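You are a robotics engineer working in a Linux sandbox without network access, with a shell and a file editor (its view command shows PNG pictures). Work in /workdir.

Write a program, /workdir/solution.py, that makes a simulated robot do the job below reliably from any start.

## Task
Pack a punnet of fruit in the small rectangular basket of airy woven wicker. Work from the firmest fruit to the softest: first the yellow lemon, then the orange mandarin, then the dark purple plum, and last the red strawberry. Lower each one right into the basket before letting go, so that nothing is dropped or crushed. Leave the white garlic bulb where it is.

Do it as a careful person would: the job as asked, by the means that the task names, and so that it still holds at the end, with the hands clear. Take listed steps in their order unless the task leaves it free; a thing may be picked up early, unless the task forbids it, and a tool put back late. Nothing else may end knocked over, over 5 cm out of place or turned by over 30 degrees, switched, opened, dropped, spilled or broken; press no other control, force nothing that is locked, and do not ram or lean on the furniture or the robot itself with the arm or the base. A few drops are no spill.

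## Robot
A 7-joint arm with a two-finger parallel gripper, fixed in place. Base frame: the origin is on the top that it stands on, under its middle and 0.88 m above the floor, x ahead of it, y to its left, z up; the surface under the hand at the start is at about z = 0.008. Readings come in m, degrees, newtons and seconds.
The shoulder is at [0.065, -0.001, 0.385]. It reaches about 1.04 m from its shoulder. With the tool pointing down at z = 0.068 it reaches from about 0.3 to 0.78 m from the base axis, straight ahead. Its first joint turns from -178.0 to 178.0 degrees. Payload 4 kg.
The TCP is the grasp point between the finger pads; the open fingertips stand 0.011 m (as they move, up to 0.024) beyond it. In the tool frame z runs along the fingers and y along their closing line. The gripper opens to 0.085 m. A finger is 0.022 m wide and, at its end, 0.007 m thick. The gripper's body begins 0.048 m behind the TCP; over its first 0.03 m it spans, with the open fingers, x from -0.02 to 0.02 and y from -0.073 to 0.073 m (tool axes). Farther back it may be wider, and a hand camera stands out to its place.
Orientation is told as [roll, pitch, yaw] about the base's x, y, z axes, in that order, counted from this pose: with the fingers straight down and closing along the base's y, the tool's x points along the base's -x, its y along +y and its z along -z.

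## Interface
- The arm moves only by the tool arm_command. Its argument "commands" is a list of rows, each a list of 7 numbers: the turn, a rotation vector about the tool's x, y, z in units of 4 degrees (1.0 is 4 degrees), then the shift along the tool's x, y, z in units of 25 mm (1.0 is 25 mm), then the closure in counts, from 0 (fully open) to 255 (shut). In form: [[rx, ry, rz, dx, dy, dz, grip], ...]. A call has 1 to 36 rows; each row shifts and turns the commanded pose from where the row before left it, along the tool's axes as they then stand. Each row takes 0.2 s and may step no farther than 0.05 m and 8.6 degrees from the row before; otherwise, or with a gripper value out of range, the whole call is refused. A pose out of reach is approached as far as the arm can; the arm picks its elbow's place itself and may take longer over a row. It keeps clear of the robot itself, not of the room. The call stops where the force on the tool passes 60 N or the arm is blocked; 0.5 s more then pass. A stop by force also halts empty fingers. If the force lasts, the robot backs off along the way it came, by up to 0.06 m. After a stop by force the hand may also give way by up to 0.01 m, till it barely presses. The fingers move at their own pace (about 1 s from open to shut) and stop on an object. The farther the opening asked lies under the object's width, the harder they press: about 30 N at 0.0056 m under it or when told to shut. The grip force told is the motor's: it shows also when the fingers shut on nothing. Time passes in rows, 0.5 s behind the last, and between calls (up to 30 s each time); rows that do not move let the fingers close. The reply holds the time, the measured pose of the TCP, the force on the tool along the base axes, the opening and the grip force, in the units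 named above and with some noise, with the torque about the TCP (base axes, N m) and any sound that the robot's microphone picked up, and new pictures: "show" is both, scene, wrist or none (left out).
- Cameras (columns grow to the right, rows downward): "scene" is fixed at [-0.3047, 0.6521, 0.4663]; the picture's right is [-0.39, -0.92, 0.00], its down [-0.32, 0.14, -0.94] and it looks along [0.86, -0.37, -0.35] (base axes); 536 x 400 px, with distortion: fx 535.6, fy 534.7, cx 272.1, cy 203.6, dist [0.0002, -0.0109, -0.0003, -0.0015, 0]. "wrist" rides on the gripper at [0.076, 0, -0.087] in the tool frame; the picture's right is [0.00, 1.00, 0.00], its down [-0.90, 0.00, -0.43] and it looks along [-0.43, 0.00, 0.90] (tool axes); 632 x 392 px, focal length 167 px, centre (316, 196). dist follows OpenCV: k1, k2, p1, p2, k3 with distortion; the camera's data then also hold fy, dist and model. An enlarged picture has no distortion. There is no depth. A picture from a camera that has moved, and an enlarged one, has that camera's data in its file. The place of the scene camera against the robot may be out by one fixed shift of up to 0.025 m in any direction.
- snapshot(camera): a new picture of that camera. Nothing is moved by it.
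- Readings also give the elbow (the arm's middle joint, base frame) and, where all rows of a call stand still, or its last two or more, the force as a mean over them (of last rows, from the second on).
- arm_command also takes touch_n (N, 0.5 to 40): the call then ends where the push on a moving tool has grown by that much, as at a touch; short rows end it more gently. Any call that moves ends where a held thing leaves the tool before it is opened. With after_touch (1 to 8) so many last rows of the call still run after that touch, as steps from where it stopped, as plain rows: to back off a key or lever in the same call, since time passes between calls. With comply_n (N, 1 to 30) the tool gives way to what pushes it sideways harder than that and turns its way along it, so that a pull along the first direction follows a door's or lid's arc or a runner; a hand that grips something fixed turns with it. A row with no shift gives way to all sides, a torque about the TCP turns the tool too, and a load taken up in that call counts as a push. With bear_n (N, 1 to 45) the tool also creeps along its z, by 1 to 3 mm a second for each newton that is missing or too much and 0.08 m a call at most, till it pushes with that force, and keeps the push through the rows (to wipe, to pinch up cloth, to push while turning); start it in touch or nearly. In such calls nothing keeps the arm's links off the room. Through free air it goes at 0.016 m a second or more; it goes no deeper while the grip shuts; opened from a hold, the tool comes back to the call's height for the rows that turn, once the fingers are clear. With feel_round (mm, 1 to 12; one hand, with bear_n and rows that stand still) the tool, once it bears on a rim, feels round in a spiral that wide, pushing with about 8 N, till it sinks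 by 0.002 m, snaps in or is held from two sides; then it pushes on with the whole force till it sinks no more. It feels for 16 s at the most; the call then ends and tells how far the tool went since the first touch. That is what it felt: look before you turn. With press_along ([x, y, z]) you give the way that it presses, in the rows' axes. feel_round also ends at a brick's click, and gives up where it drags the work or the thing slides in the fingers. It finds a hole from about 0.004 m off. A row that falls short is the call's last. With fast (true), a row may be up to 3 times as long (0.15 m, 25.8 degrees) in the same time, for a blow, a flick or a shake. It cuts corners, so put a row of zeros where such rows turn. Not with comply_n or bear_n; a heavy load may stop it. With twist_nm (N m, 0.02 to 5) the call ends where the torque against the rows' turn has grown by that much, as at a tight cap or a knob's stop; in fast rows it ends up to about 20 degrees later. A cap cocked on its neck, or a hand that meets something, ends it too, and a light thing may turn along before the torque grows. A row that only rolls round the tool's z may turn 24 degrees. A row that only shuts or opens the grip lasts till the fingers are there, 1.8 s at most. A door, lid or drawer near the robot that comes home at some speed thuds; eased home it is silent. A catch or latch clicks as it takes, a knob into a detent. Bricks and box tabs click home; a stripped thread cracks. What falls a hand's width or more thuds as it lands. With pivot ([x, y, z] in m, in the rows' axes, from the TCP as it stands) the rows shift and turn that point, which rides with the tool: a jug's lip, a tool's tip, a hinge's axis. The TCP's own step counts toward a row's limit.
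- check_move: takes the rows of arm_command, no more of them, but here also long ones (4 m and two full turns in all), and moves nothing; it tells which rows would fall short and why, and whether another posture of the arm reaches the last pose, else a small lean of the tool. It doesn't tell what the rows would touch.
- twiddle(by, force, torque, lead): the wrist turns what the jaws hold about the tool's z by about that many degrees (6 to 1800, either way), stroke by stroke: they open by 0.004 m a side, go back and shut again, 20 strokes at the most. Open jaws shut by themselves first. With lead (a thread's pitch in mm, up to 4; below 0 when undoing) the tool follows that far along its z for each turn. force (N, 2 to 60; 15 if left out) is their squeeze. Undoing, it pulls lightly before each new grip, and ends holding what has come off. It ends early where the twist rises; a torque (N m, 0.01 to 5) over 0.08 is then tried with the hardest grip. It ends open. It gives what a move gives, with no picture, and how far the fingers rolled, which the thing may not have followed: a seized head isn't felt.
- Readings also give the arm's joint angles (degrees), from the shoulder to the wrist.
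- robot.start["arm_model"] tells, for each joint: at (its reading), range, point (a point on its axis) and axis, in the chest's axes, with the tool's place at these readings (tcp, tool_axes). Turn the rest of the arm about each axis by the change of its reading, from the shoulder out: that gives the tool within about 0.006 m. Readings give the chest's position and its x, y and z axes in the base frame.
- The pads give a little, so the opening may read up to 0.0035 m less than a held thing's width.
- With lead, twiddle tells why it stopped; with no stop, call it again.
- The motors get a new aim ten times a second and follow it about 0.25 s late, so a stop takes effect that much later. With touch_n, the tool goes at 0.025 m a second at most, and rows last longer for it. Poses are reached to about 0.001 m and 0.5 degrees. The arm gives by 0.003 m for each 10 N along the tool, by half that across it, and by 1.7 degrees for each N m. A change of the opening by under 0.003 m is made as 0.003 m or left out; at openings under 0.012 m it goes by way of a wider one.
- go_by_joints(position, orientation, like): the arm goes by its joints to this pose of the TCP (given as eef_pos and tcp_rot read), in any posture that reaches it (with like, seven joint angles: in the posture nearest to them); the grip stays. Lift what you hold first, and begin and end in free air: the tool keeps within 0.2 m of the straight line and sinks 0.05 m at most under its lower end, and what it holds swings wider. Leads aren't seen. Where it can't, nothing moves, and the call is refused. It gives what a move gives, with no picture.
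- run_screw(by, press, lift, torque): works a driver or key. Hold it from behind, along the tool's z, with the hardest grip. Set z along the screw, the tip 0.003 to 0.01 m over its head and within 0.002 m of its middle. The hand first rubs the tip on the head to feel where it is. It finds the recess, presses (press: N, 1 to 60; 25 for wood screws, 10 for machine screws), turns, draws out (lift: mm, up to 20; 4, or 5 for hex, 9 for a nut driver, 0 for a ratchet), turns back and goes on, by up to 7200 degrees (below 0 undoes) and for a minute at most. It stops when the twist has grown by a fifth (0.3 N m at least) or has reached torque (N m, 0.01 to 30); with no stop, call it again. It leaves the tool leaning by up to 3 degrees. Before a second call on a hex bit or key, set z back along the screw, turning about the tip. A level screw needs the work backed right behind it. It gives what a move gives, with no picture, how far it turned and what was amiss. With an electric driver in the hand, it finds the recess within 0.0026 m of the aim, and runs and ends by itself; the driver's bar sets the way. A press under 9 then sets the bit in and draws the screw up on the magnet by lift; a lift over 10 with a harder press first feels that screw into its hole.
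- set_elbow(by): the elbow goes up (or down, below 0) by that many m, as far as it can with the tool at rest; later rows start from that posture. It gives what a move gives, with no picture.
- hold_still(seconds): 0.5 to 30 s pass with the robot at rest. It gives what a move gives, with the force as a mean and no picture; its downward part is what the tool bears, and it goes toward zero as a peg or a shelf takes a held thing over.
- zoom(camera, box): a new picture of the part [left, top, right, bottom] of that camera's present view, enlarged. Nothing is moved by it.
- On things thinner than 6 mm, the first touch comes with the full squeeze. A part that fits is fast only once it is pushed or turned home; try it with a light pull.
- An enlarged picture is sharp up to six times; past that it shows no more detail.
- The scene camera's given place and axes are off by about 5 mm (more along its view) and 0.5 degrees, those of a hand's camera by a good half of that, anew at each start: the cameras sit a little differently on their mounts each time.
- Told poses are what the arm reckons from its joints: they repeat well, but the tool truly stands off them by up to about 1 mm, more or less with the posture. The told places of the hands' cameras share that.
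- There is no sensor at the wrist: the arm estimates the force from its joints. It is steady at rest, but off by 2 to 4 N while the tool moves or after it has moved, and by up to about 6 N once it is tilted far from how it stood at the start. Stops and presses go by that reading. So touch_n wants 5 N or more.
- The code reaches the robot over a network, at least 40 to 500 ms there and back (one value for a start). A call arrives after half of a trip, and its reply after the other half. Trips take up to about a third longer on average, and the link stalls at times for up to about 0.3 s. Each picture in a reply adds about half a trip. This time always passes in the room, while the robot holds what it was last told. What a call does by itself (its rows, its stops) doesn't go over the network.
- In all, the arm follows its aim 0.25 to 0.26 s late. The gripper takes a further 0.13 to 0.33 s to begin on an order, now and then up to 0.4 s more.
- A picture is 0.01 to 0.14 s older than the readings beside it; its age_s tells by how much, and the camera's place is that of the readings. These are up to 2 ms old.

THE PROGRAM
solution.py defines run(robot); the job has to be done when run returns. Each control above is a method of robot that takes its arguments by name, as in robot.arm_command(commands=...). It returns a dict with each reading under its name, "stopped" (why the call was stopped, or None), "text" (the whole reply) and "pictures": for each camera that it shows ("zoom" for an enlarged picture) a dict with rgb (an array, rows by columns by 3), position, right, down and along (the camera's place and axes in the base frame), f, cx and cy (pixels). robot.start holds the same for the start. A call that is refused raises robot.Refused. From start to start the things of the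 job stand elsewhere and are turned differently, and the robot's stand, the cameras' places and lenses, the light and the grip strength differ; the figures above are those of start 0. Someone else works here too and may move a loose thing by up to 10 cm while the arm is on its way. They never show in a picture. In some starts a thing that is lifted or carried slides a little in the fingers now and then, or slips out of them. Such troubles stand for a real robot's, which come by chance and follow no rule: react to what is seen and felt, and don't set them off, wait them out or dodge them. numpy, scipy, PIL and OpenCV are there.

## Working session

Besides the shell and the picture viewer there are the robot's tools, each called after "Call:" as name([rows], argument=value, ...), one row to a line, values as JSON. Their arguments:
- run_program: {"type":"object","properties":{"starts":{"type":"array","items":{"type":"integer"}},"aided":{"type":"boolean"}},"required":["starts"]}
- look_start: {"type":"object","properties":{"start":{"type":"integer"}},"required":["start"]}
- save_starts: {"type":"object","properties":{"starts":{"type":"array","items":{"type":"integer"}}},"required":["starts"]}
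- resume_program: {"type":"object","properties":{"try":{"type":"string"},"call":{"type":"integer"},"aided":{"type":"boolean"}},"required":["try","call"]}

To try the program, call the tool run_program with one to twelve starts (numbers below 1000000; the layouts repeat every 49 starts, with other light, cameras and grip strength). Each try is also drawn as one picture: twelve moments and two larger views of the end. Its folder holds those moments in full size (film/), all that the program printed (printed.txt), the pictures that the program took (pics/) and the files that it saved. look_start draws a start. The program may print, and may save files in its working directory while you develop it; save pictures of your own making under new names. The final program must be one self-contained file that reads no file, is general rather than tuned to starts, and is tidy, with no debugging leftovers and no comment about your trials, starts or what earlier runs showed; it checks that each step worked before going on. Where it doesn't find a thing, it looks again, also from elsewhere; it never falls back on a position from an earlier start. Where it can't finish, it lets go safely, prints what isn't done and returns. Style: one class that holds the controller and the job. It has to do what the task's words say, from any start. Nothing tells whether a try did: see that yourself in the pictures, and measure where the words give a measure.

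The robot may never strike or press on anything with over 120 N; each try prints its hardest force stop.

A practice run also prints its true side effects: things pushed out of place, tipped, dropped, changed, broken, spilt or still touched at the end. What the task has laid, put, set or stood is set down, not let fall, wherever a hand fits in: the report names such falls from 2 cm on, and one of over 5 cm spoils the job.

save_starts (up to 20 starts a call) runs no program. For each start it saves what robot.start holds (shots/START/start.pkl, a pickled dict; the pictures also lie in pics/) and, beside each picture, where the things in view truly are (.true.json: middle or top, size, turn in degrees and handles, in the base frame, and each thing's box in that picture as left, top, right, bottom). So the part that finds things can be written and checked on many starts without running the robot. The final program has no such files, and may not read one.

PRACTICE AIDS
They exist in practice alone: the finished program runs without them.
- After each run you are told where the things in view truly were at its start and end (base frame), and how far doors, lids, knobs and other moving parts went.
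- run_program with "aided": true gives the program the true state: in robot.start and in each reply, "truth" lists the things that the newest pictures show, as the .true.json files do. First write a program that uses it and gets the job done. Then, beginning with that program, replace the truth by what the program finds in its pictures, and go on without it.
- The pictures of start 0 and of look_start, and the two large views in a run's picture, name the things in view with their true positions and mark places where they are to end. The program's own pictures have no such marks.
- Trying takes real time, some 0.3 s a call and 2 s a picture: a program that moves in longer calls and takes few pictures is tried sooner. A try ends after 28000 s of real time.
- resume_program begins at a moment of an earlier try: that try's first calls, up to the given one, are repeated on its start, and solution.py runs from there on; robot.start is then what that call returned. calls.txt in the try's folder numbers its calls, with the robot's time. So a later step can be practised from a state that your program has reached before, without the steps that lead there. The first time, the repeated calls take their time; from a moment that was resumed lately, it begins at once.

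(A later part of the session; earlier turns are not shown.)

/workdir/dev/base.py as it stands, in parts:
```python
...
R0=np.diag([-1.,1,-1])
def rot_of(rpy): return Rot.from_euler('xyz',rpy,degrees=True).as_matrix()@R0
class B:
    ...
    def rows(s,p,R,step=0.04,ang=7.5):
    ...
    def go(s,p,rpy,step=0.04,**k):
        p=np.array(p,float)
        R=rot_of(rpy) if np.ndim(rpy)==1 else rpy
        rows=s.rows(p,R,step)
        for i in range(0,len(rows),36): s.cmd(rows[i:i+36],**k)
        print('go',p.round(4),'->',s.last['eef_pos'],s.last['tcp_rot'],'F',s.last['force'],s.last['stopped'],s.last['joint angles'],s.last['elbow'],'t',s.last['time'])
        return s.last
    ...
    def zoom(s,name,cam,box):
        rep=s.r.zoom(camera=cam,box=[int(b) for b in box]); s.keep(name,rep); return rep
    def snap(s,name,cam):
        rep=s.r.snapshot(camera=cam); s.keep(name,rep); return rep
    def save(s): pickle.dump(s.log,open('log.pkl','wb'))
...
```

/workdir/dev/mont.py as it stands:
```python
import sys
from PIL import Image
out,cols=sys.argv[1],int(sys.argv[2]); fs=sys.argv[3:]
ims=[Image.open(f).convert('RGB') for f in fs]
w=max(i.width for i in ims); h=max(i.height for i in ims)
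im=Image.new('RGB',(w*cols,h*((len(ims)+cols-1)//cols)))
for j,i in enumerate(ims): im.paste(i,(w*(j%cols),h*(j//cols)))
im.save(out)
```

View /tmp/m1.png

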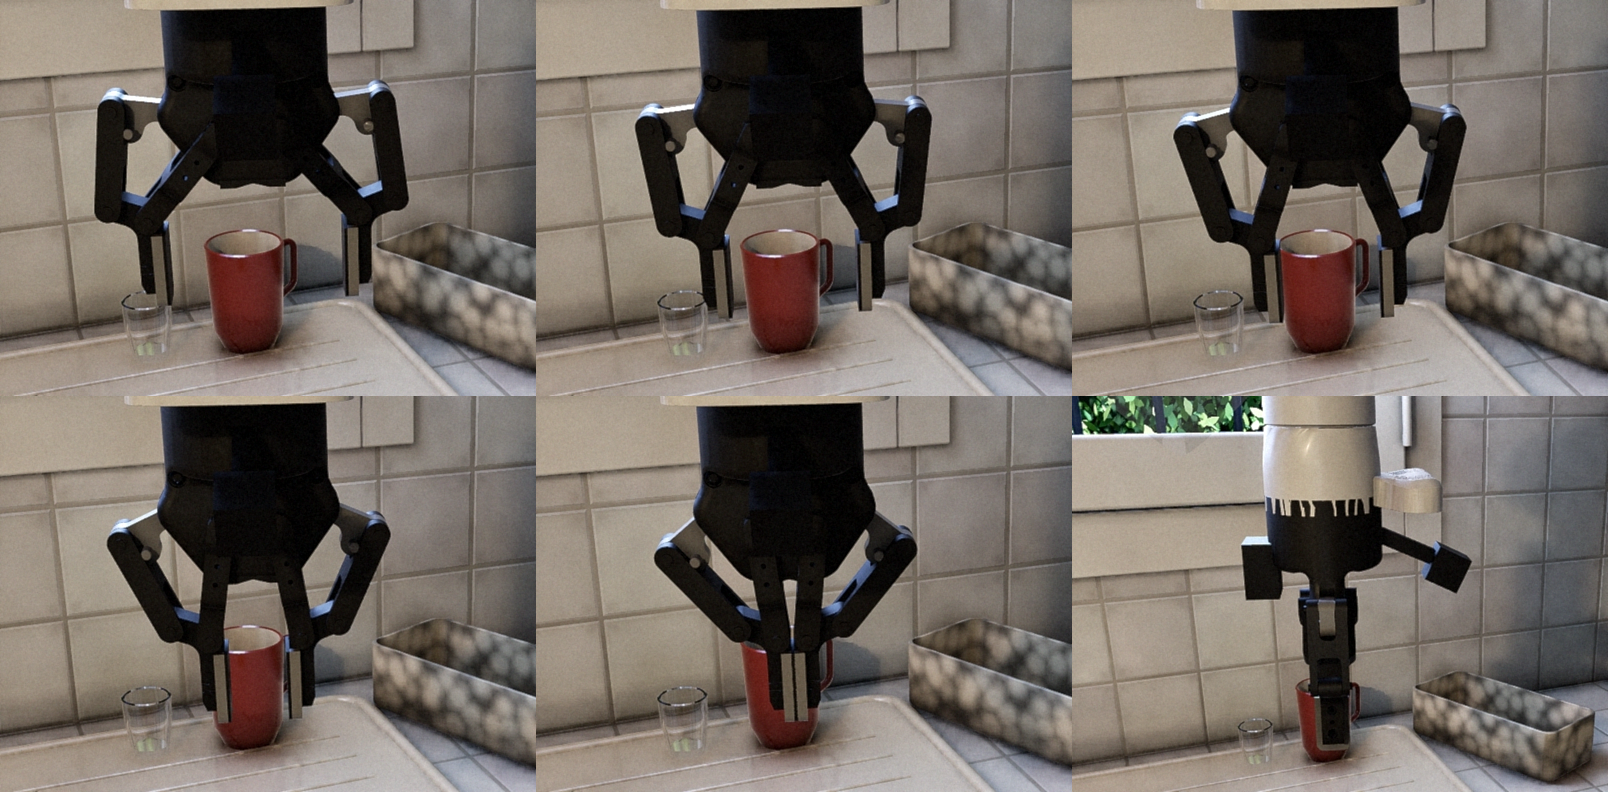

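View /tmp/m2.png

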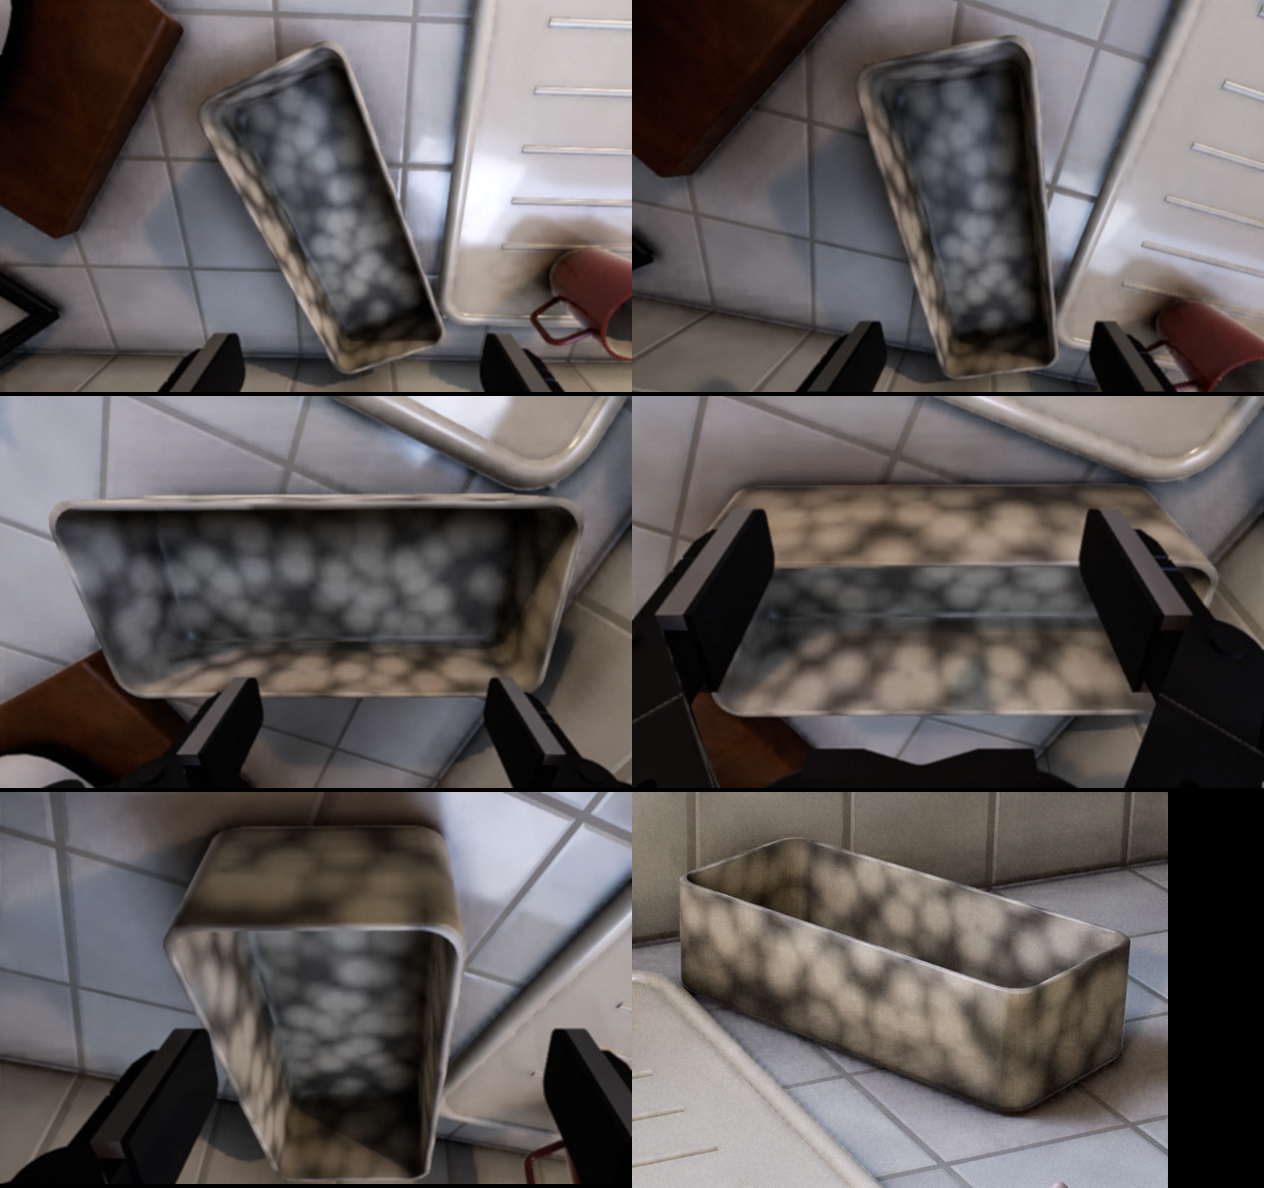

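```bash
cd /workdir; python3 dev/mont.py /tmp/m1.png 3 shots/{3,5,12,13,14,15,16,17,19}/pics/000_scene.png
```

```text
(no output)
```

View /tmp/m1.png

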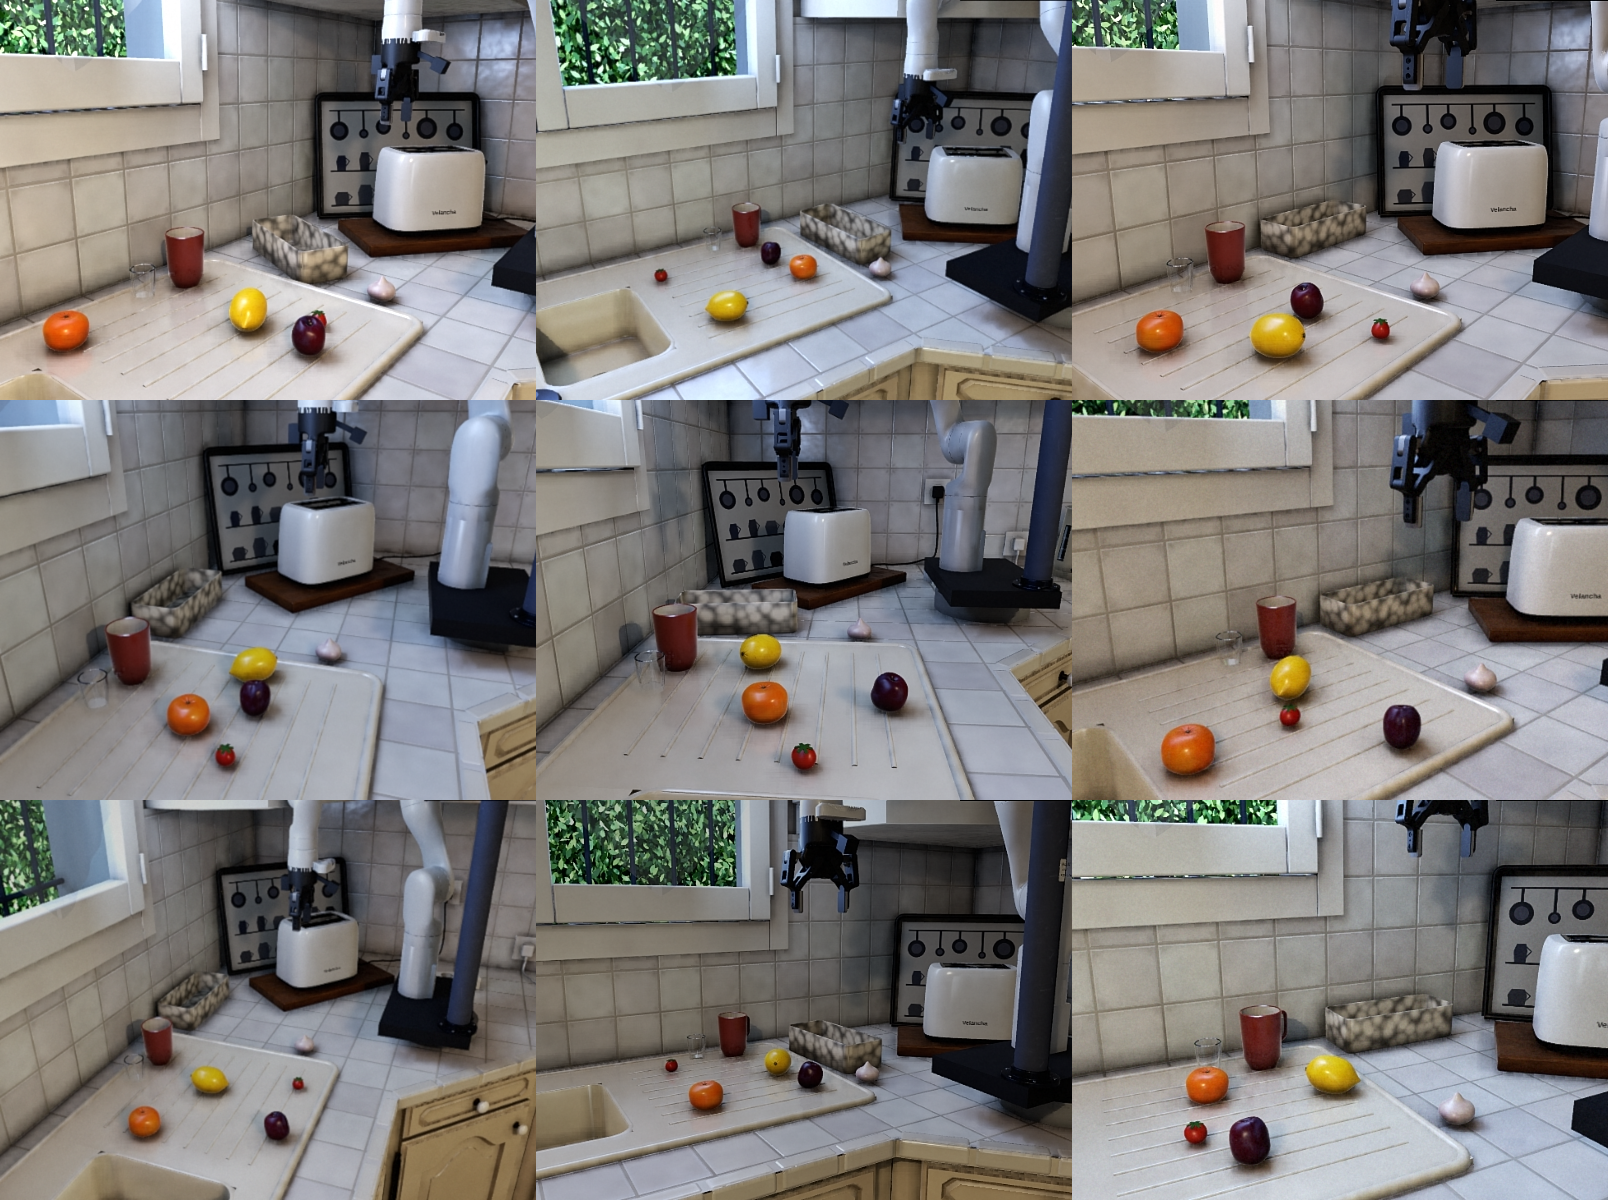

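```bash
cd /workdir; python3 -c "
from PIL import Image, ImageDraw, ImageEnhance
im=Image.new('RGB',(1500,5*260))
for j,i in enumerate((5,16,17,3,12)):
    a=Image.open(f'shots/{i}/pics/000_scene.png').convert('RGB').crop((36,0,536,80)).resize((1500,240),Image.BICUBIC)
    a=a.point(lambda v:int(255*(v/255)**0.6))
    im.paste(a,(0,j*260))
    d=ImageDraw.Draw(im)
    for x in range(40,536,20): d.line([((x-36+.5)*3,j*260+240),((x-36+.5)*3,j*260+246)],fill='yellow'); d.text(((x-36)*3-8,j*260+247),str(x),fill='yellow')
im.save('/tmp/m1.png')"
```

```text
(no output)
```

View /tmp/m1.png

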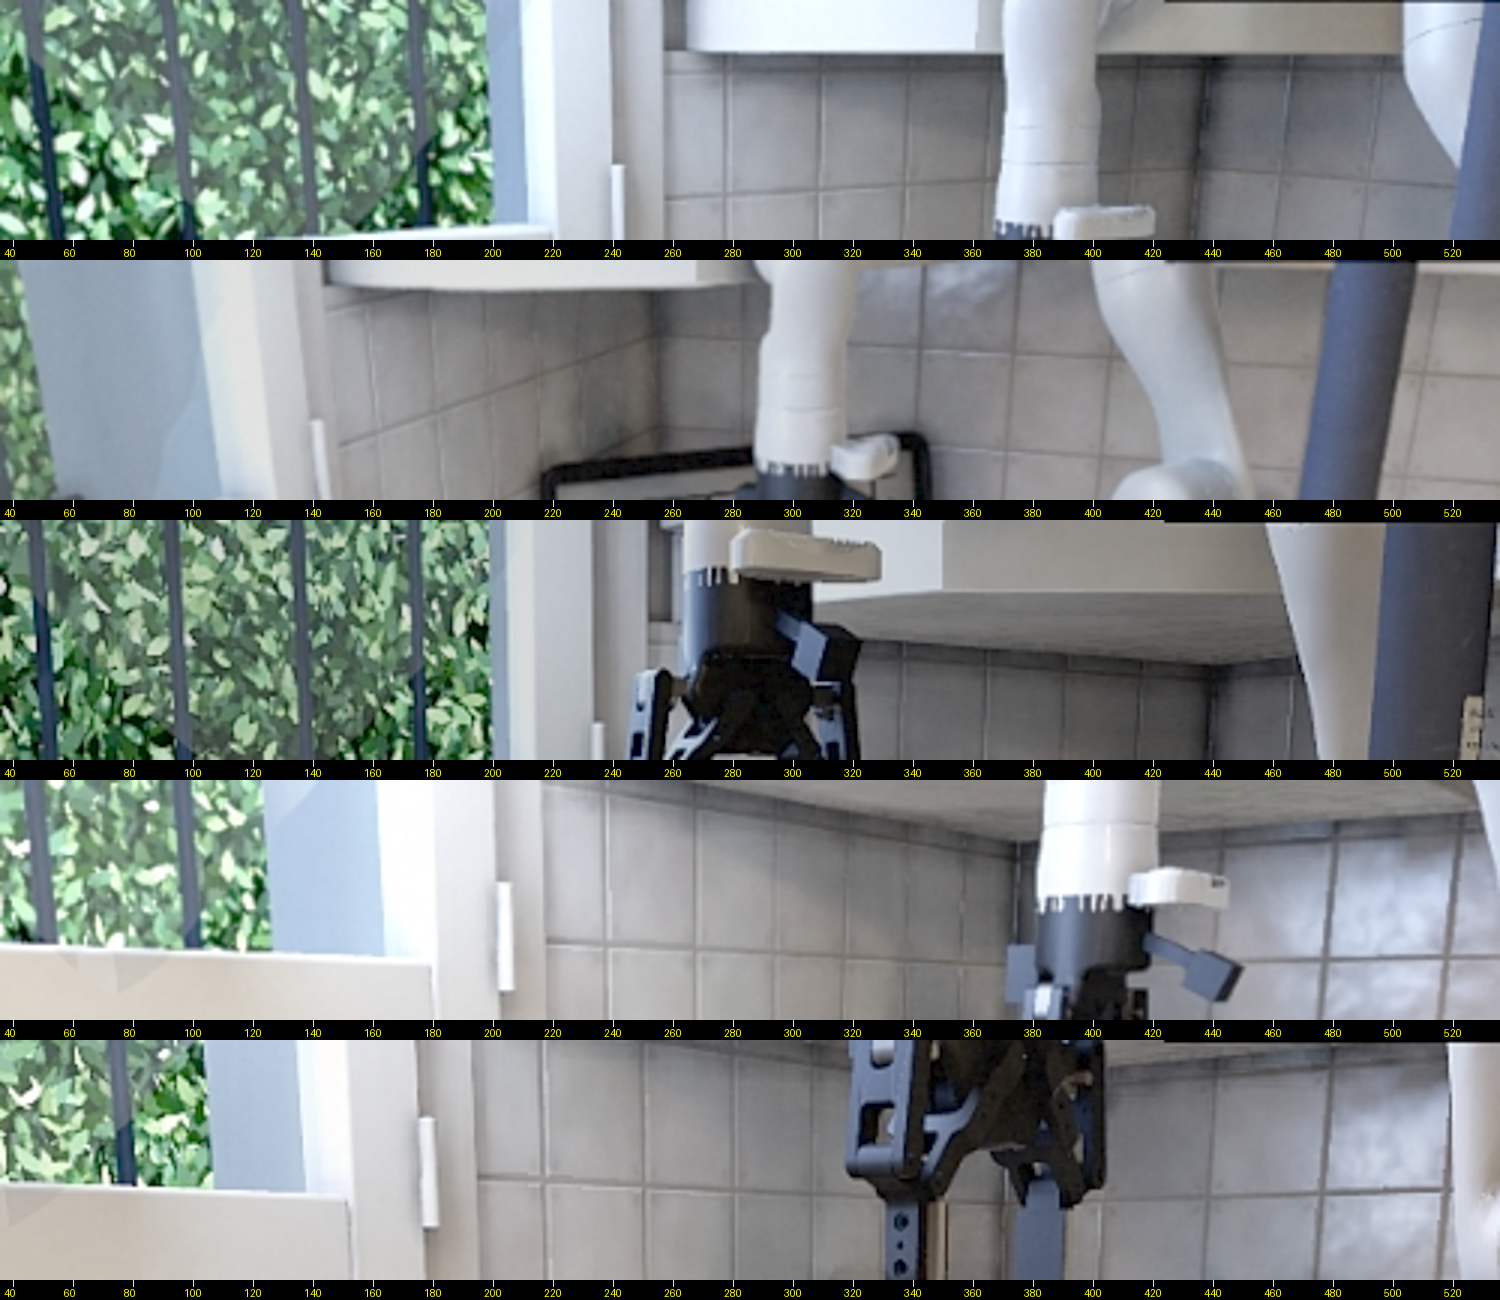

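```bash
cd /workdir; cat > dev/tri.py <<'EOF'
import numpy as np,pickle,cv2
def ray(c,u,v):
    if 'dist' in c:
        K=np.array([[c['f'],0,c['cx']],[0,c['fy'],c['cy']],[0,0,1]])
        x,y=cv2.undistortPoints(np.array([[[u,v]]],float),K,np.array(c['dist']))[0,0]
    else: x,y=(u-c['cx'])/c['f'],(v-c['cy'])/c['f']
    d=np.array(c['along'])+x*np.array(c['right'])+y*np.array(c['down']); return np.array(c['position']),d/np.linalg.norm(d)
def tri(rs):
    A=sum(np.eye(3)-np.outer(d,d) for o,d in rs); b=sum((np.eye(3)-np.outer(d,d))@o for o,d in rs)
    p=np.linalg.solve(A,b); return p.round(3),[round(float(np.linalg.norm(np.cross(p-o,d))),4) for o,d in rs]
def S(i): return pickle.load(open(f'/workdir/shots/{i}/start.pkl','rb'))['pictures']['scene']
if __name__=='__main__':
    print(tri([ray(S(5),361,17),ray(S(16),268,9),ray(S(17),350,23.5)]))
    print('corner',tri([ray(S(5),440,19),ray(S(16),254,10),ray(S(17),440,48),ray(S(3),376,20)]))
    print('wall end',tri([ray(S(5),266,17),ray(S(16),146,8)]))
    print('hinge',tri([ray(S(5),242,55),ray(S(16),141,53),ray(S(17),235,68),ray(S(3),204,34),ray(S(12),178,26)]))
EOF
python3 dev/tri.py
cat dev/base.py > solution.py; cat >> solution.py <<'EOF'
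def run(robot):
    b=B(robot)
    for i,(p,rpy) in enumerate([([0.3,0.5,0.35],[0,-70,-20]),([0.4,0.55,0.3],[0,-70,-50]),([0.42,0.35,0.3],[0,-70,10]),([0.55,0.45,0.3],[0,-60,-20])]):
        R=rot_of(rpy)
        print(robot.check_move(commands=b.rows(np.array(p),R))['text'])
        b.go(p,rpy,step=0.03)
        b.snap(f's{i}','wrist')
        b.zoom(f'z{i}','wrist',[116,0,516,248])
    b.save()
EOF
```

```text
(array([0.464, 0.083, 0.574]), [0.0042, 0.0019, 0.0059])
corner (array([ 0.702, -0.465,  0.549]), [0.0166, 0.0457, 0.024, 0.0069])
wall end (array([0.756, 0.164, 0.572]), [0.0004, 0.0004])
hinge (array([0.716, 0.251, 0.479]), [0.0113, 0.008, 0.0056, 0.0057, 0.0198])
```

Call:
run_program(starts=[0], aided=true)

```text
start 0: the program ran to its end; ended at 14 s after 16 calls; force stops 0; side effects: none; picture: runs/003_start0/film.png
truly, at the start (base frame, m): lemon middle [0.405, 0.503, 0.036], turned 131.0 degrees; condiment basket middle [0.565, 0.173, 0.035], turned -157.0 degrees; mandarin middle [0.435, 0.642, 0.031], turned 16.0 degrees; plum middle [0.287, 0.554, 0.035], turned 84.0 degrees; strawberry middle [0.318, 0.356, 0.021], turned 24.0 degrees; garlic middle [0.3, 0.23, 0.023], turned -90.0 degrees
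truly, at the end (base frame, m): lemon middle [0.405, 0.503, 0.036], turned 131.0 degrees; condiment basket middle [0.565, 0.173, 0.035], turned -157.0 degrees; mandarin middle [0.435, 0.642, 0.031], turned 16.0 degrees; plum middle [0.287, 0.554, 0.035], turned 84.0 degrees; strawberry middle [0.318, 0.356, 0.021], turned 24.0 degrees; red mug middle [0.619, 0.395, 0.058], turned -60.0 degrees; small glass middle [0.62, 0.5, 0.036], turned -90.0 degrees; garlic middle [0.3, 0.23, 0.023], turned -90.0 degrees
every row is in reach
go [0.3  0.5  0.35] -> [0.2995, 0.5, 0.3507] [-0.1, -69.9, -19.8] F [-3.2, 1.2, 0.9] None [108.3, 56.4, 31.4, 71.1, 40.8, 83.3, 61.0] [-0.044, 0.336, 0.615] t 3.0
would fall short: row 4, 5 (row 4: joint 6 at its end (1 is at the shoulder); short by 0.012 m and 3.0 degrees; no clear posture reaches the last pose from here; it does with the tool turned by [21.0, 8.0, 20.0] degrees about the base axes)
go [0.4  0.55 0.3 ] -> [0.3696, 0.5349, 0.3148] [0.3, -70.1, -41.4] F [-3.7, -1.6, 0.2] None [85.5, 82.8, 33.0, 10.7, 33.5, 118.0, 76.5] [0.099, 0.4159, 0.434] t 5.8
every row is in reach
go [0.42 0.35 0.3 ] -> [0.4209, 0.35, 0.2995] [-0.6, -69.9, 10.5] F [-1.2, 0.3, -1.4] None [103.4, 43.2, 38.2, 133.8, 115.6, 43.3, -2.4] [-0.001, 0.2841, 0.689] t 10.2
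every row is in reach
go [0.55 0.45 0.3 ] -> [0.5497, 0.4502, 0.3002] [0.5, -60.1, -20.1] F [-0.2, -2.5, 0.3] None [77.6, 54.0, 22.4, 73.7, 50.6, 59.3, 66.2] [0.1392, 0.3321, 0.6299] t 13.3
```

```bash
cd /workdir/runs/003_start0/pics; ls; python3 /workdir/dev/mont.py /tmp/m1.png 2 $(ls *_wrist.png *_zoom.png | sort | tail -n +2); python3 -c "
from PIL import Image
a=Image.open('/tmp/m1.png').point(lambda v:int(255*(v/255)**0.7)); a.save('/tmp/m1.png')"
```

```text
000_scene.json
000_scene.png
000_wrist.json
000_wrist.png
003_wrist.json
003_wrist.png
004_zoom.json
004_zoom.png
008_wrist.json
008_wrist.png
009_zoom.json
009_zoom.png
012_wrist.json
012_wrist.png
013_zoom.json
013_zoom.png
017_wrist.json
017_wrist.png
018_zoom.json
018_zoom.png
```

View /tmp/m1.png

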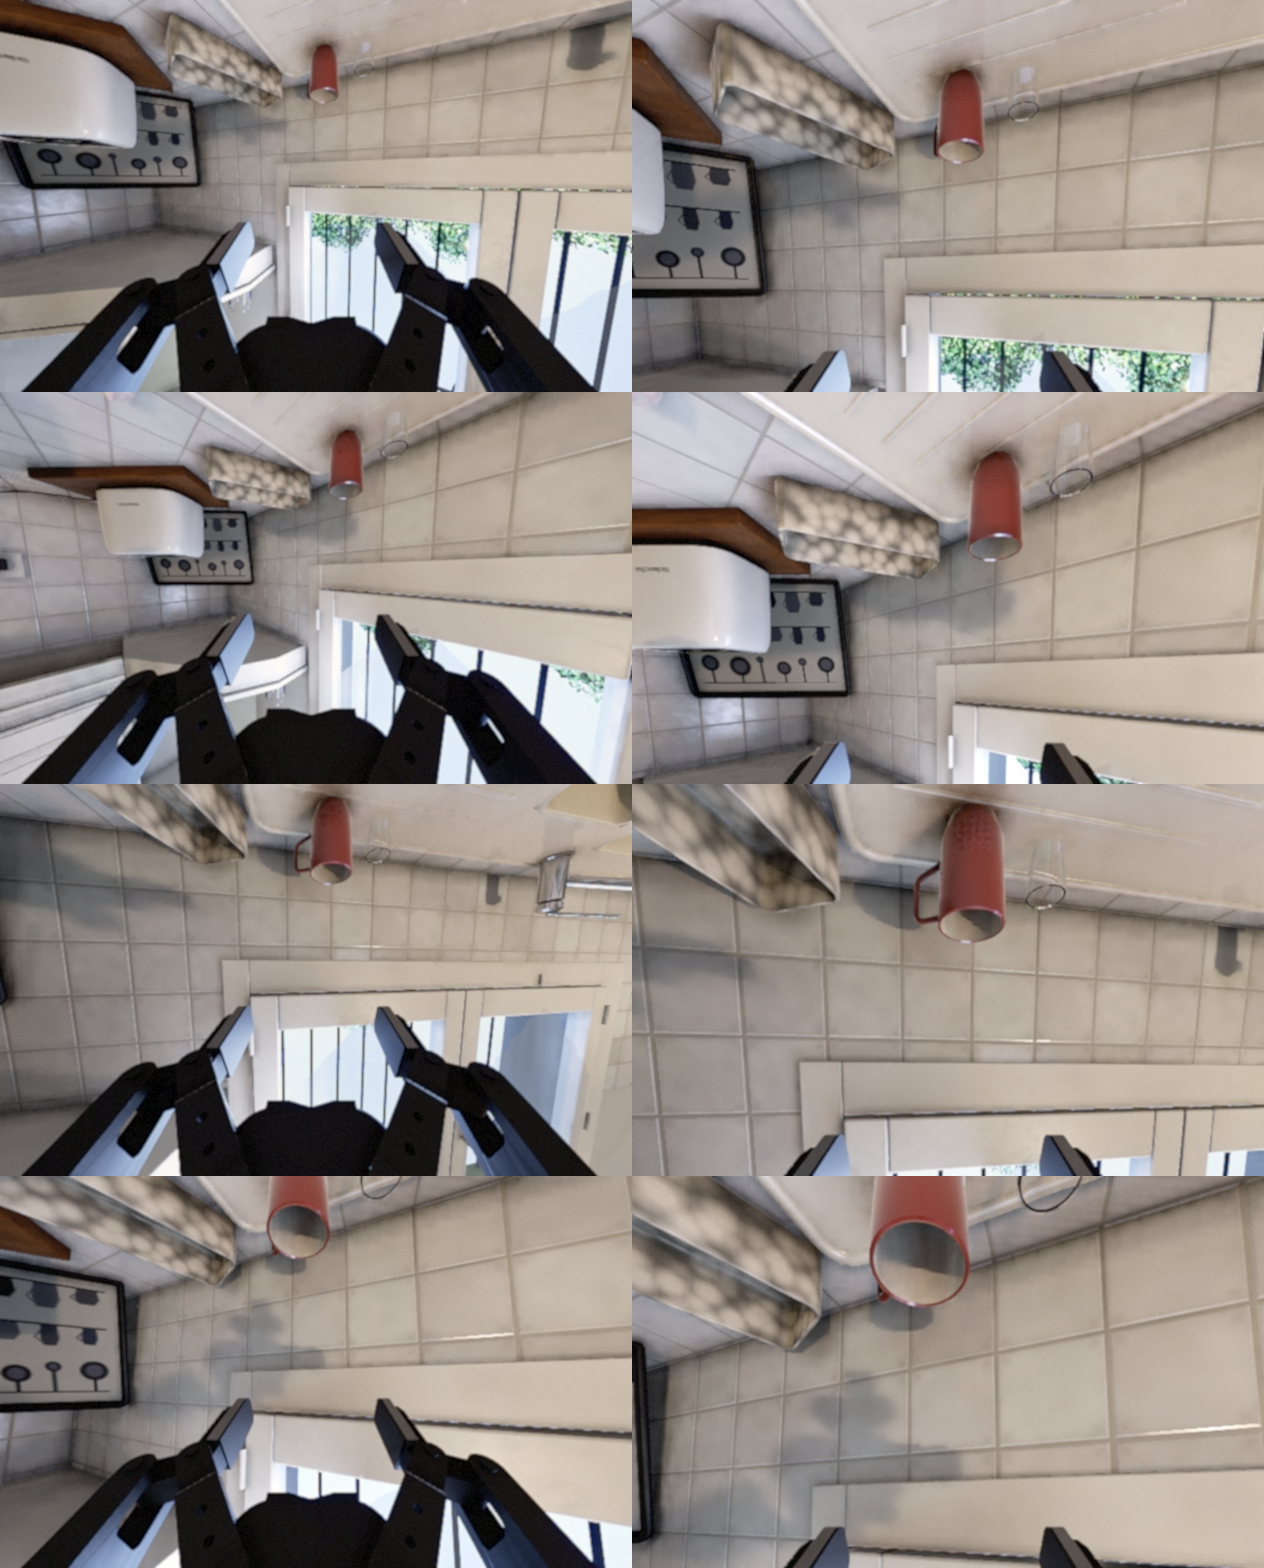

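```bash
cd /workdir; cat dev/base.py > solution.py; cat >> solution.py <<'EOF'
def run(robot):
    b=B(robot)
    b.go([0.3,0.5,0.3],[0,0,-60])
    for i,(p,az,el) in enumerate([([0.38,0.40,0.3],-35,0),([0.5,0.36,0.28],-55,0),([0.42,0.25,0.28],-20,0),([0.55,0.25,0.25],-25,-10)]):
        az,el=np.radians([az,el])
        z=np.array([np.cos(az)*np.cos(el),np.sin(az)*np.cos(el),np.sin(el)]); x=np.array([np.sin(az),-np.cos(az),0]); R=np.stack([x,np.cross(z,x),z],1)
        rpy=Rot.from_matrix(R@R0.T).as_euler('xyz',degrees=True)
        try:
            b.last=robot.go_by_joints(position=p,orientation=[float(v) for v in rpy]); print(b.last['text'])
        except robot.Refused as e:
            print('refused',e); continue
        b.snap(f's{i}','wrist')
    b.save()
EOF
```

```text
(no output)
```

Call:
run_program(starts=[0], aided=true)

```text
start 0: the program ran to its end; ended at 16 s after 9 calls; force stops 0; side effects: none; picture: runs/004_start0/film.png
truly, at the start (base frame, m): lemon middle [0.405, 0.503, 0.036], turned 131.0 degrees; condiment basket middle [0.565, 0.173, 0.035], turned -157.0 degrees; mandarin middle [0.435, 0.642, 0.031], turned 16.0 degrees; plum middle [0.287, 0.554, 0.035], turned 84.0 degrees; strawberry middle [0.318, 0.356, 0.021], turned 24.0 degrees; garlic middle [0.3, 0.23, 0.023], turned -90.0 degrees
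truly, at the end (base frame, m): lemon middle [0.405, 0.503, 0.036], turned 131.0 degrees; condiment basket middle [0.565, 0.173, 0.035], turned -157.0 degrees; mandarin middle [0.435, 0.642, 0.031], turned 16.0 degrees; plum middle [0.287, 0.554, 0.035], turned 84.0 degrees; strawberry middle [0.318, 0.356, 0.021], turned 24.0 degrees; red mug middle [0.619, 0.395, 0.058], turned -60.0 degrees; small glass middle [0.62, 0.5, 0.036], turned -90.0 degrees; garlic middle [0.3, 0.23, 0.023], turned -90.0 degrees
go [0.3 0.5 0.3] -> [0.3003, 0.5002, 0.3002] [0.0, 0.3, -60.0] F [-0.3, -1.7, 0.8] None [73.1, 38.2, 16.6, 72.5, -11.0, 70.7, 63.8] [0.142, 0.249, 0.714] t 2.2
time: 6.6
eef_pos: [0.38, 0.3996, 0.3]
tcp_rot: [-89.7, 0.0, 55.2]
force: [-3.6, -0.8, 0.3]
wrist_torque: [0.06, 0.02, 0.33]
grip_width: 0.0853
grasp_force: 0.0
joint angles: [95.8, 68.7, 24.0, 75.8, 52.1, 93.2, 132.5]
elbow: [0.026, 0.391, 0.5359]
chest position: [0.0, 0.0002, 0.3846]
chest axes: [[1.0, 0.0, 0.0], [0.0, 1.0, 0.0], [0.0, 0.0, 1.0]]
time: 9.0
eef_pos: [0.5006, 0.3597, 0.2804]
tcp_rot: [-90.0, 0.0, 34.9]
force: [-2.9, -0.6, -1.2]
wrist_torque: [-0.03, 0.09, 0.43]
grip_width: 0.0853
grasp_force: 0.1
joint angles: [79.0, 82.1, 37.0, 47.8, 40.1, 101.6, 149.8]
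elbow: [0.1459, 0.4079, 0.4388]
chest position: [0.0, 0.0002, 0.3846]
chest axes: [[1.0, -0.0001, 0.0], [0.0001, 1.0, 0.0], [0.0, 0.0, 1.0]]
time: 13.4
eef_pos: [0.42, 0.2501, 0.2796]
tcp_rot: [-90.0, -0.1, 70.1]
force: [0.0, -1.4, -0.1]
wrist_torque: [0.17, 0.24, 0.11]
grip_width: 0.0853
grasp_force: 0.0
joint angles: [92.6, 61.5, 18.4, 120.8, 76.3, 74.0, 92.7]
elbow: [0.0489, 0.3709, 0.584]
chest position: [0.0, 0.0002, 0.3846]
chest axes: [[1.0, 0.0, 0.0], [0.0, 1.0, 0.0], [0.0, 0.0, 1.0]]
time: 15.4
eef_pos: [0.5504, 0.2495, 0.2497]
tcp_rot: [-80.3, 0.2, 65.0]
force: [-1.1, 0.1, -2.1]
wrist_torque: [-0.13, -0.15, 0.14]
grip_width: 0.0853
grasp_force: 0.1
joint angles: [74.6, 59.8, 20.7, 108.0, 84.1, 63.1, 105.4]
elbow: [0.163, 0.3499, 0.5939]
chest position: [0.0, 0.0002, 0.3846]
chest axes: [[1.0, -0.0001, 0.0], [0.0001, 1.0, 0.0], [0.0, 0.0, 1.0]]
```

```bash
cd /workdir/runs/004_start0/pics; ls; python3 -c "
from PIL import Image, ImageDraw
import glob
fs=sorted(glob.glob('*_wrist.png'))[1:]
im=Image.new('RGB',(2*800,2*800))
for j,f in enumerate(fs):
    a=Image.open(f).convert('RGB').point(lambda v:int(255*(v/255)**0.7))
    a=a.crop((0,0,400,392)).resize((800,784),Image.BICUBIC)
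    im.paste(a,(800*(j%2),800*(j//2)))
im.save('/tmp/m1.png')"
```

```text
000_scene.json
000_scene.png
000_wrist.json
000_wrist.png
004_wrist.json
004_wrist.png
006_wrist.json
006_wrist.png
009_wrist.json
009_wrist.png
011_wrist.json
011_wrist.png
```

View /tmp/m1.png

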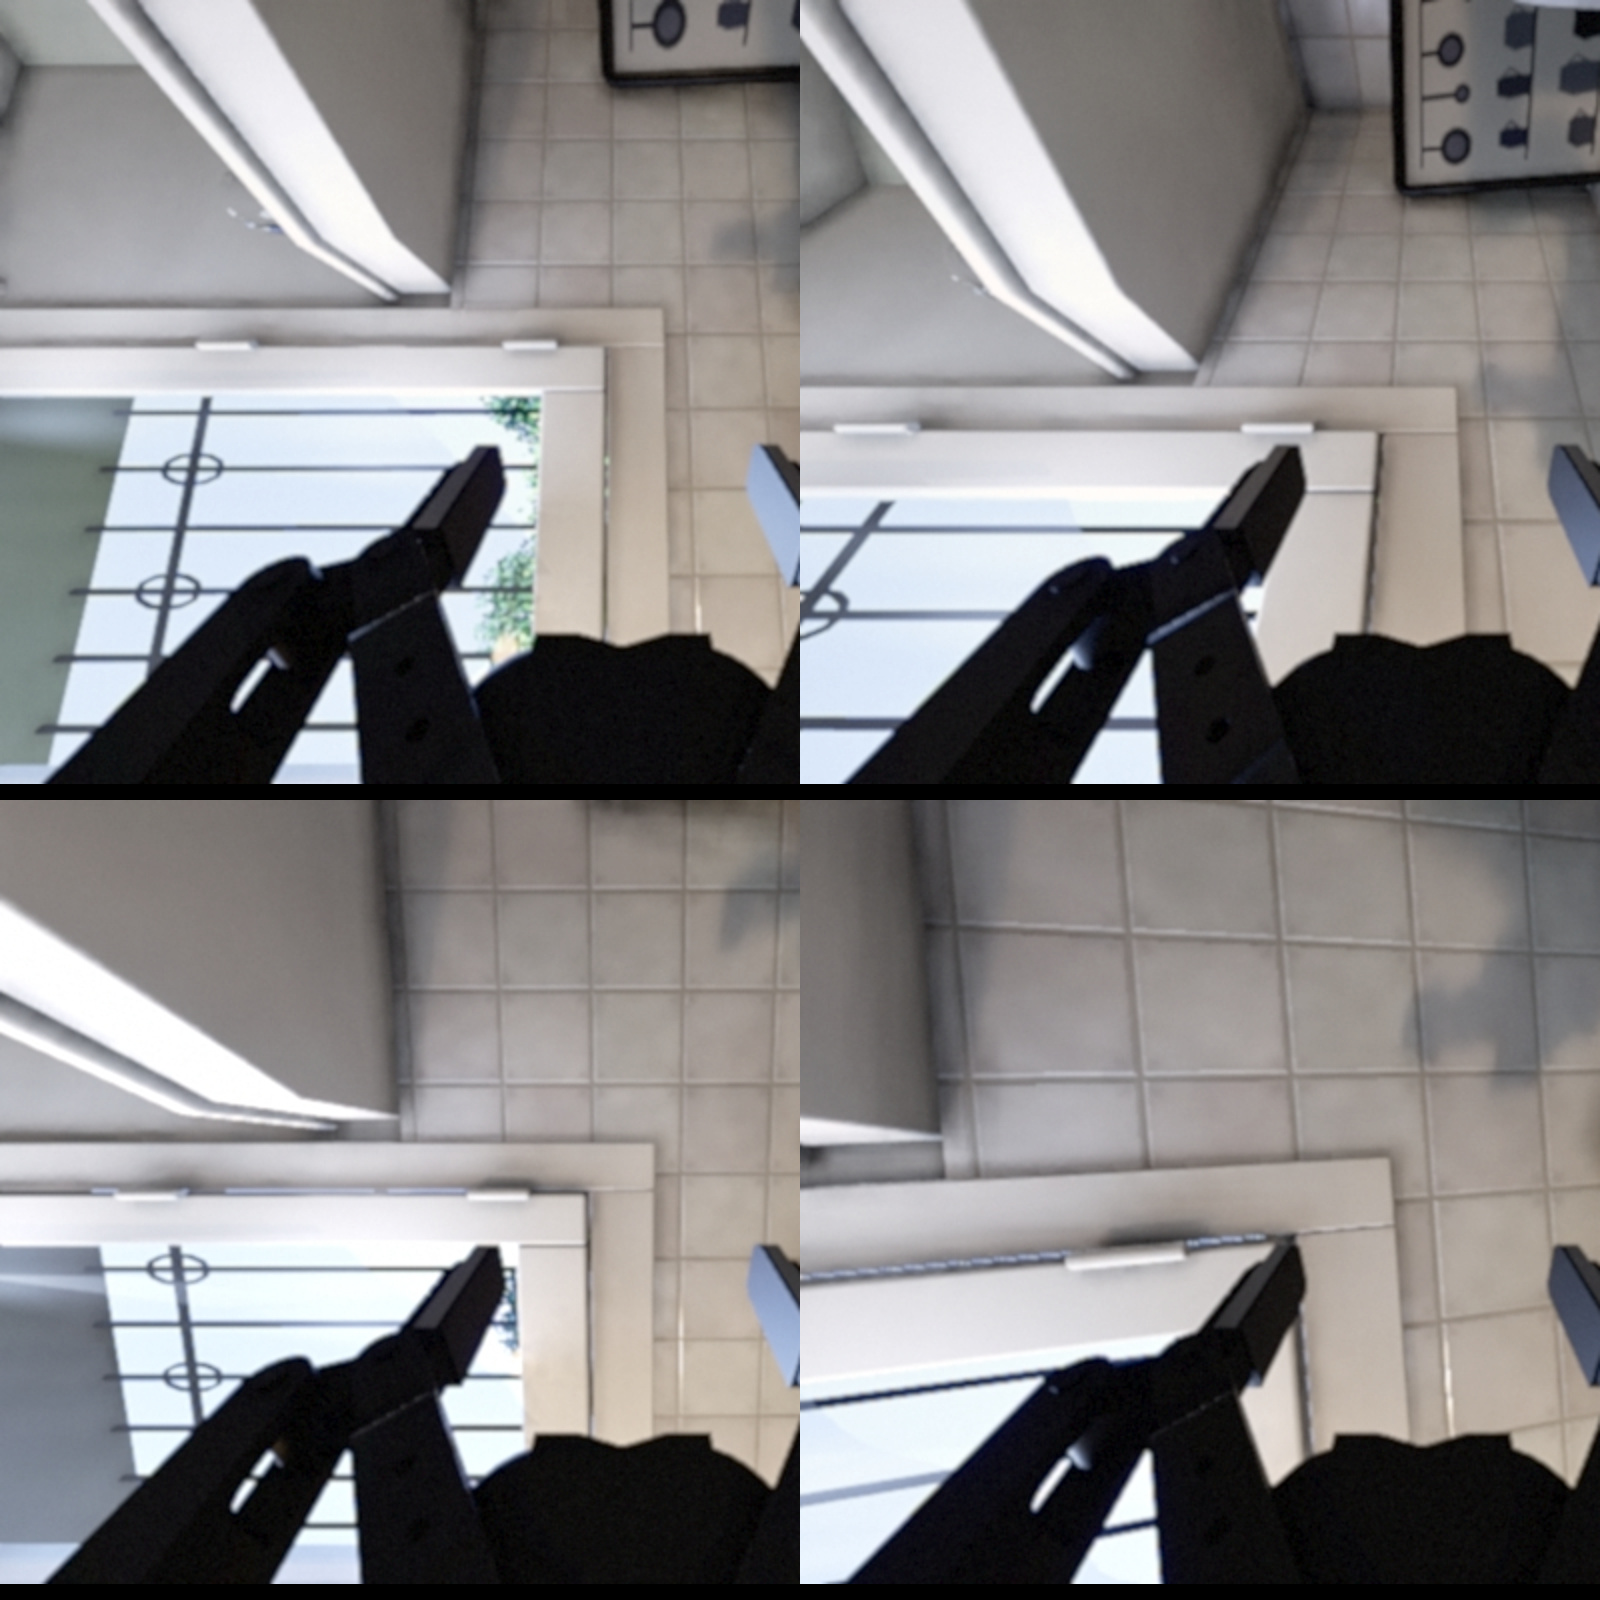

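```bash
cd /workdir; cat > /tmp/t.py <<'EOF'
import sys; sys.path.insert(0,'dev')
from tri import *
L=pickle.load(open('runs/004_start0/log.pkl','rb'))
C=[r['pictures']['wrist'] for n,r,l in L]
def r(j,x,y): return ray(C[j],(x-800*(j%2))/2-.25,(y-800*(j//2))/2-.25)
print('wall end',tri([r(0,451,292),r(1,1197,368),r(2,398,1116),r(3,941,1136)]))
print('corner',tri([r(0,391,237),r(1,1117,287),r(2,298,1098)]))
print('mould corner',tri([r(0,303,248),r(1,1003,303),r(2,180,1112)]))
print('mould end',tri([r(0,392,299),r(1,1125,379),r(2,333,1129)]))
print('frame corner',tri([r(0,662,309),r(1,1455,388),r(2,654,1145),r(3,1390,1158)]))
print('sash corner',tri([r(0,603,348),r(1,1380,432),r(2,586,1193)]))
def onz(rr,z): o,d=rr; return (o+d*(z-o[2])/d[2]).round(3)
for z in (0.57,):
    print(onz(r(0,246,0),z),onz(r(1,964,0),z),onz(r(2,0,901),z), onz(r(1,1310,105),z),onz(r(1,1275,0),z))
    for q in ((350,23.5),(400,24),(458,24.5),(310,26)): print(onz(ray(S(17),*q),z))
print([onz(q,0.665) for q in (r(0,88,0),r(2,0,1030),r(1,800,35))])
L=pickle.load(open('runs/002_start0/log.pkl','rb'))
for n,rep,l in L:
    if n=='bz0':
        c=rep['pictures']['zoom']
        print('wall foot',[onz(ray(c,*q),0.0) for q in ((60,349),(150,351),(280,353),(460,357),(600,360))])
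        print('drainboard',[onz(ray(c,*q),0.008) for q in ((473,5),(456,160),(441,305),(470,324),(530,328))])
    if n=='side':
        c=rep['pictures']['zoom']; p=np.array(l['eef_pos'])
        nrm=p-c['position']; nrm[2]=0; nrm/=np.linalg.norm(nrm); t=np.array([nrm[1],-nrm[0],0])
        for nm,q in dict(boxTL=(170,142),boxBL=(174,204),boxBR=(208,203),camR=(399,162),camB=(380,197),camL=(351,178),rsR=(369,95),rsT=(345,72),bodyL=(195,125),bodyR=(309,125),armL=(190,60),tip=(262,355)).items():
            o,d=ray(c,*q); X=o+d*((p-o)@nrm)/(d@nrm)-p; print(nm,round(X@t,3),round(X[2],3))
    if n=='g70':
        c=rep['pictures']['zoom']; p=np.array(l['eef_pos'])
        nrm=p-c['position']; nrm[2]=0; nrm/=np.linalg.norm(nrm); t=np.array([nrm[1],-nrm[0],0])
        for nm,q in dict(padin=(323,311),padout=(336,311),back=(347,302),backtop=(349,240),kn0=(357,227),kn1=(375,221),kn2=(383,208),drv=(393,112),padtop=(323,241),Lpad=(194,318),Lkn=(120,215)).items():
            o,d=ray(c,*q); X=o+d*((p-0.011*nrm-o)@nrm)/(d@nrm)-p; print(nm,round(X@t,4),round(X[2],4))
EOF
python3 /tmp/t.py
```

```text
wall end (array([0.737, 0.154, 0.574]), [0.0023, 0.002, 0.0013, 0.0005])
corner (array([0.605, 0.155, 0.567]), [0.0005, 0.0004, 0.0004])
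mould corner (array([0.61 , 0.166, 0.671]), [0.0023, 0.0021, 0.0032])
mould end (array([0.737, 0.169, 0.658]), [0.0019, 0.0019, 0.0013])
frame corner (array([0.726, 0.19 , 0.255]), [0.0014, 0.0005, 0.0008, 0.0008])
sash corner (array([0.72 , 0.248, 0.339]), [0.0022, 0.0014, 0.0009])
[0.453 0.077 0.57 ] [0.448 0.075 0.57 ] [0.478 0.089 0.57 ] [ 0.74  -0.588  0.57 ] [ 0.567 -0.539  0.57 ]
[0.414 0.118 0.57 ]
[0.361 0.016 0.57 ]
[ 0.299 -0.102  0.57 ]
[0.493 0.171 0.57 ]
[array([0.446, 0.089, 0.665]), array([0.524, 0.129, 0.665]), array([0.458, 0.098, 0.665])]
padin 0.0241 0.0009
padout 0.0304 0.0006
back 0.0358 0.0051
backtop 0.0373 0.0369
kn0 0.0412 0.0432
kn1 0.0498 0.0459
kn2 0.0536 0.0522
drv 0.0585 0.0981
padtop 0.025 0.0369
Lpad -0.0374 0.0006
Lkn -0.0674 0.0538
boxTL -0.059 0.136
boxBL -0.059 0.095
boxBR -0.037 0.095
camR 0.089 0.119
camB 0.077 0.096
camL 0.057 0.109
rsR 0.069 0.163
rsT 0.054 0.177
bodyL -0.042 0.146
bodyR 0.03 0.145
armL -0.042 0.185
tip -0.007 -0.016
wall foot [array([ 0.727, -0.169,  0.   ]), array([ 0.728, -0.063,  0.   ]), array([0.727, 0.092, 0.   ]), array([0.728, 0.311, 0.   ]), array([0.729, 0.484, 0.   ])]
drainboard [array([0.392, 0.269, 0.008]), array([0.502, 0.272, 0.008]), array([0.652, 0.277, 0.008]), array([0.676, 0.312, 0.008]), array([0.679, 0.382, 0.008])]
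```

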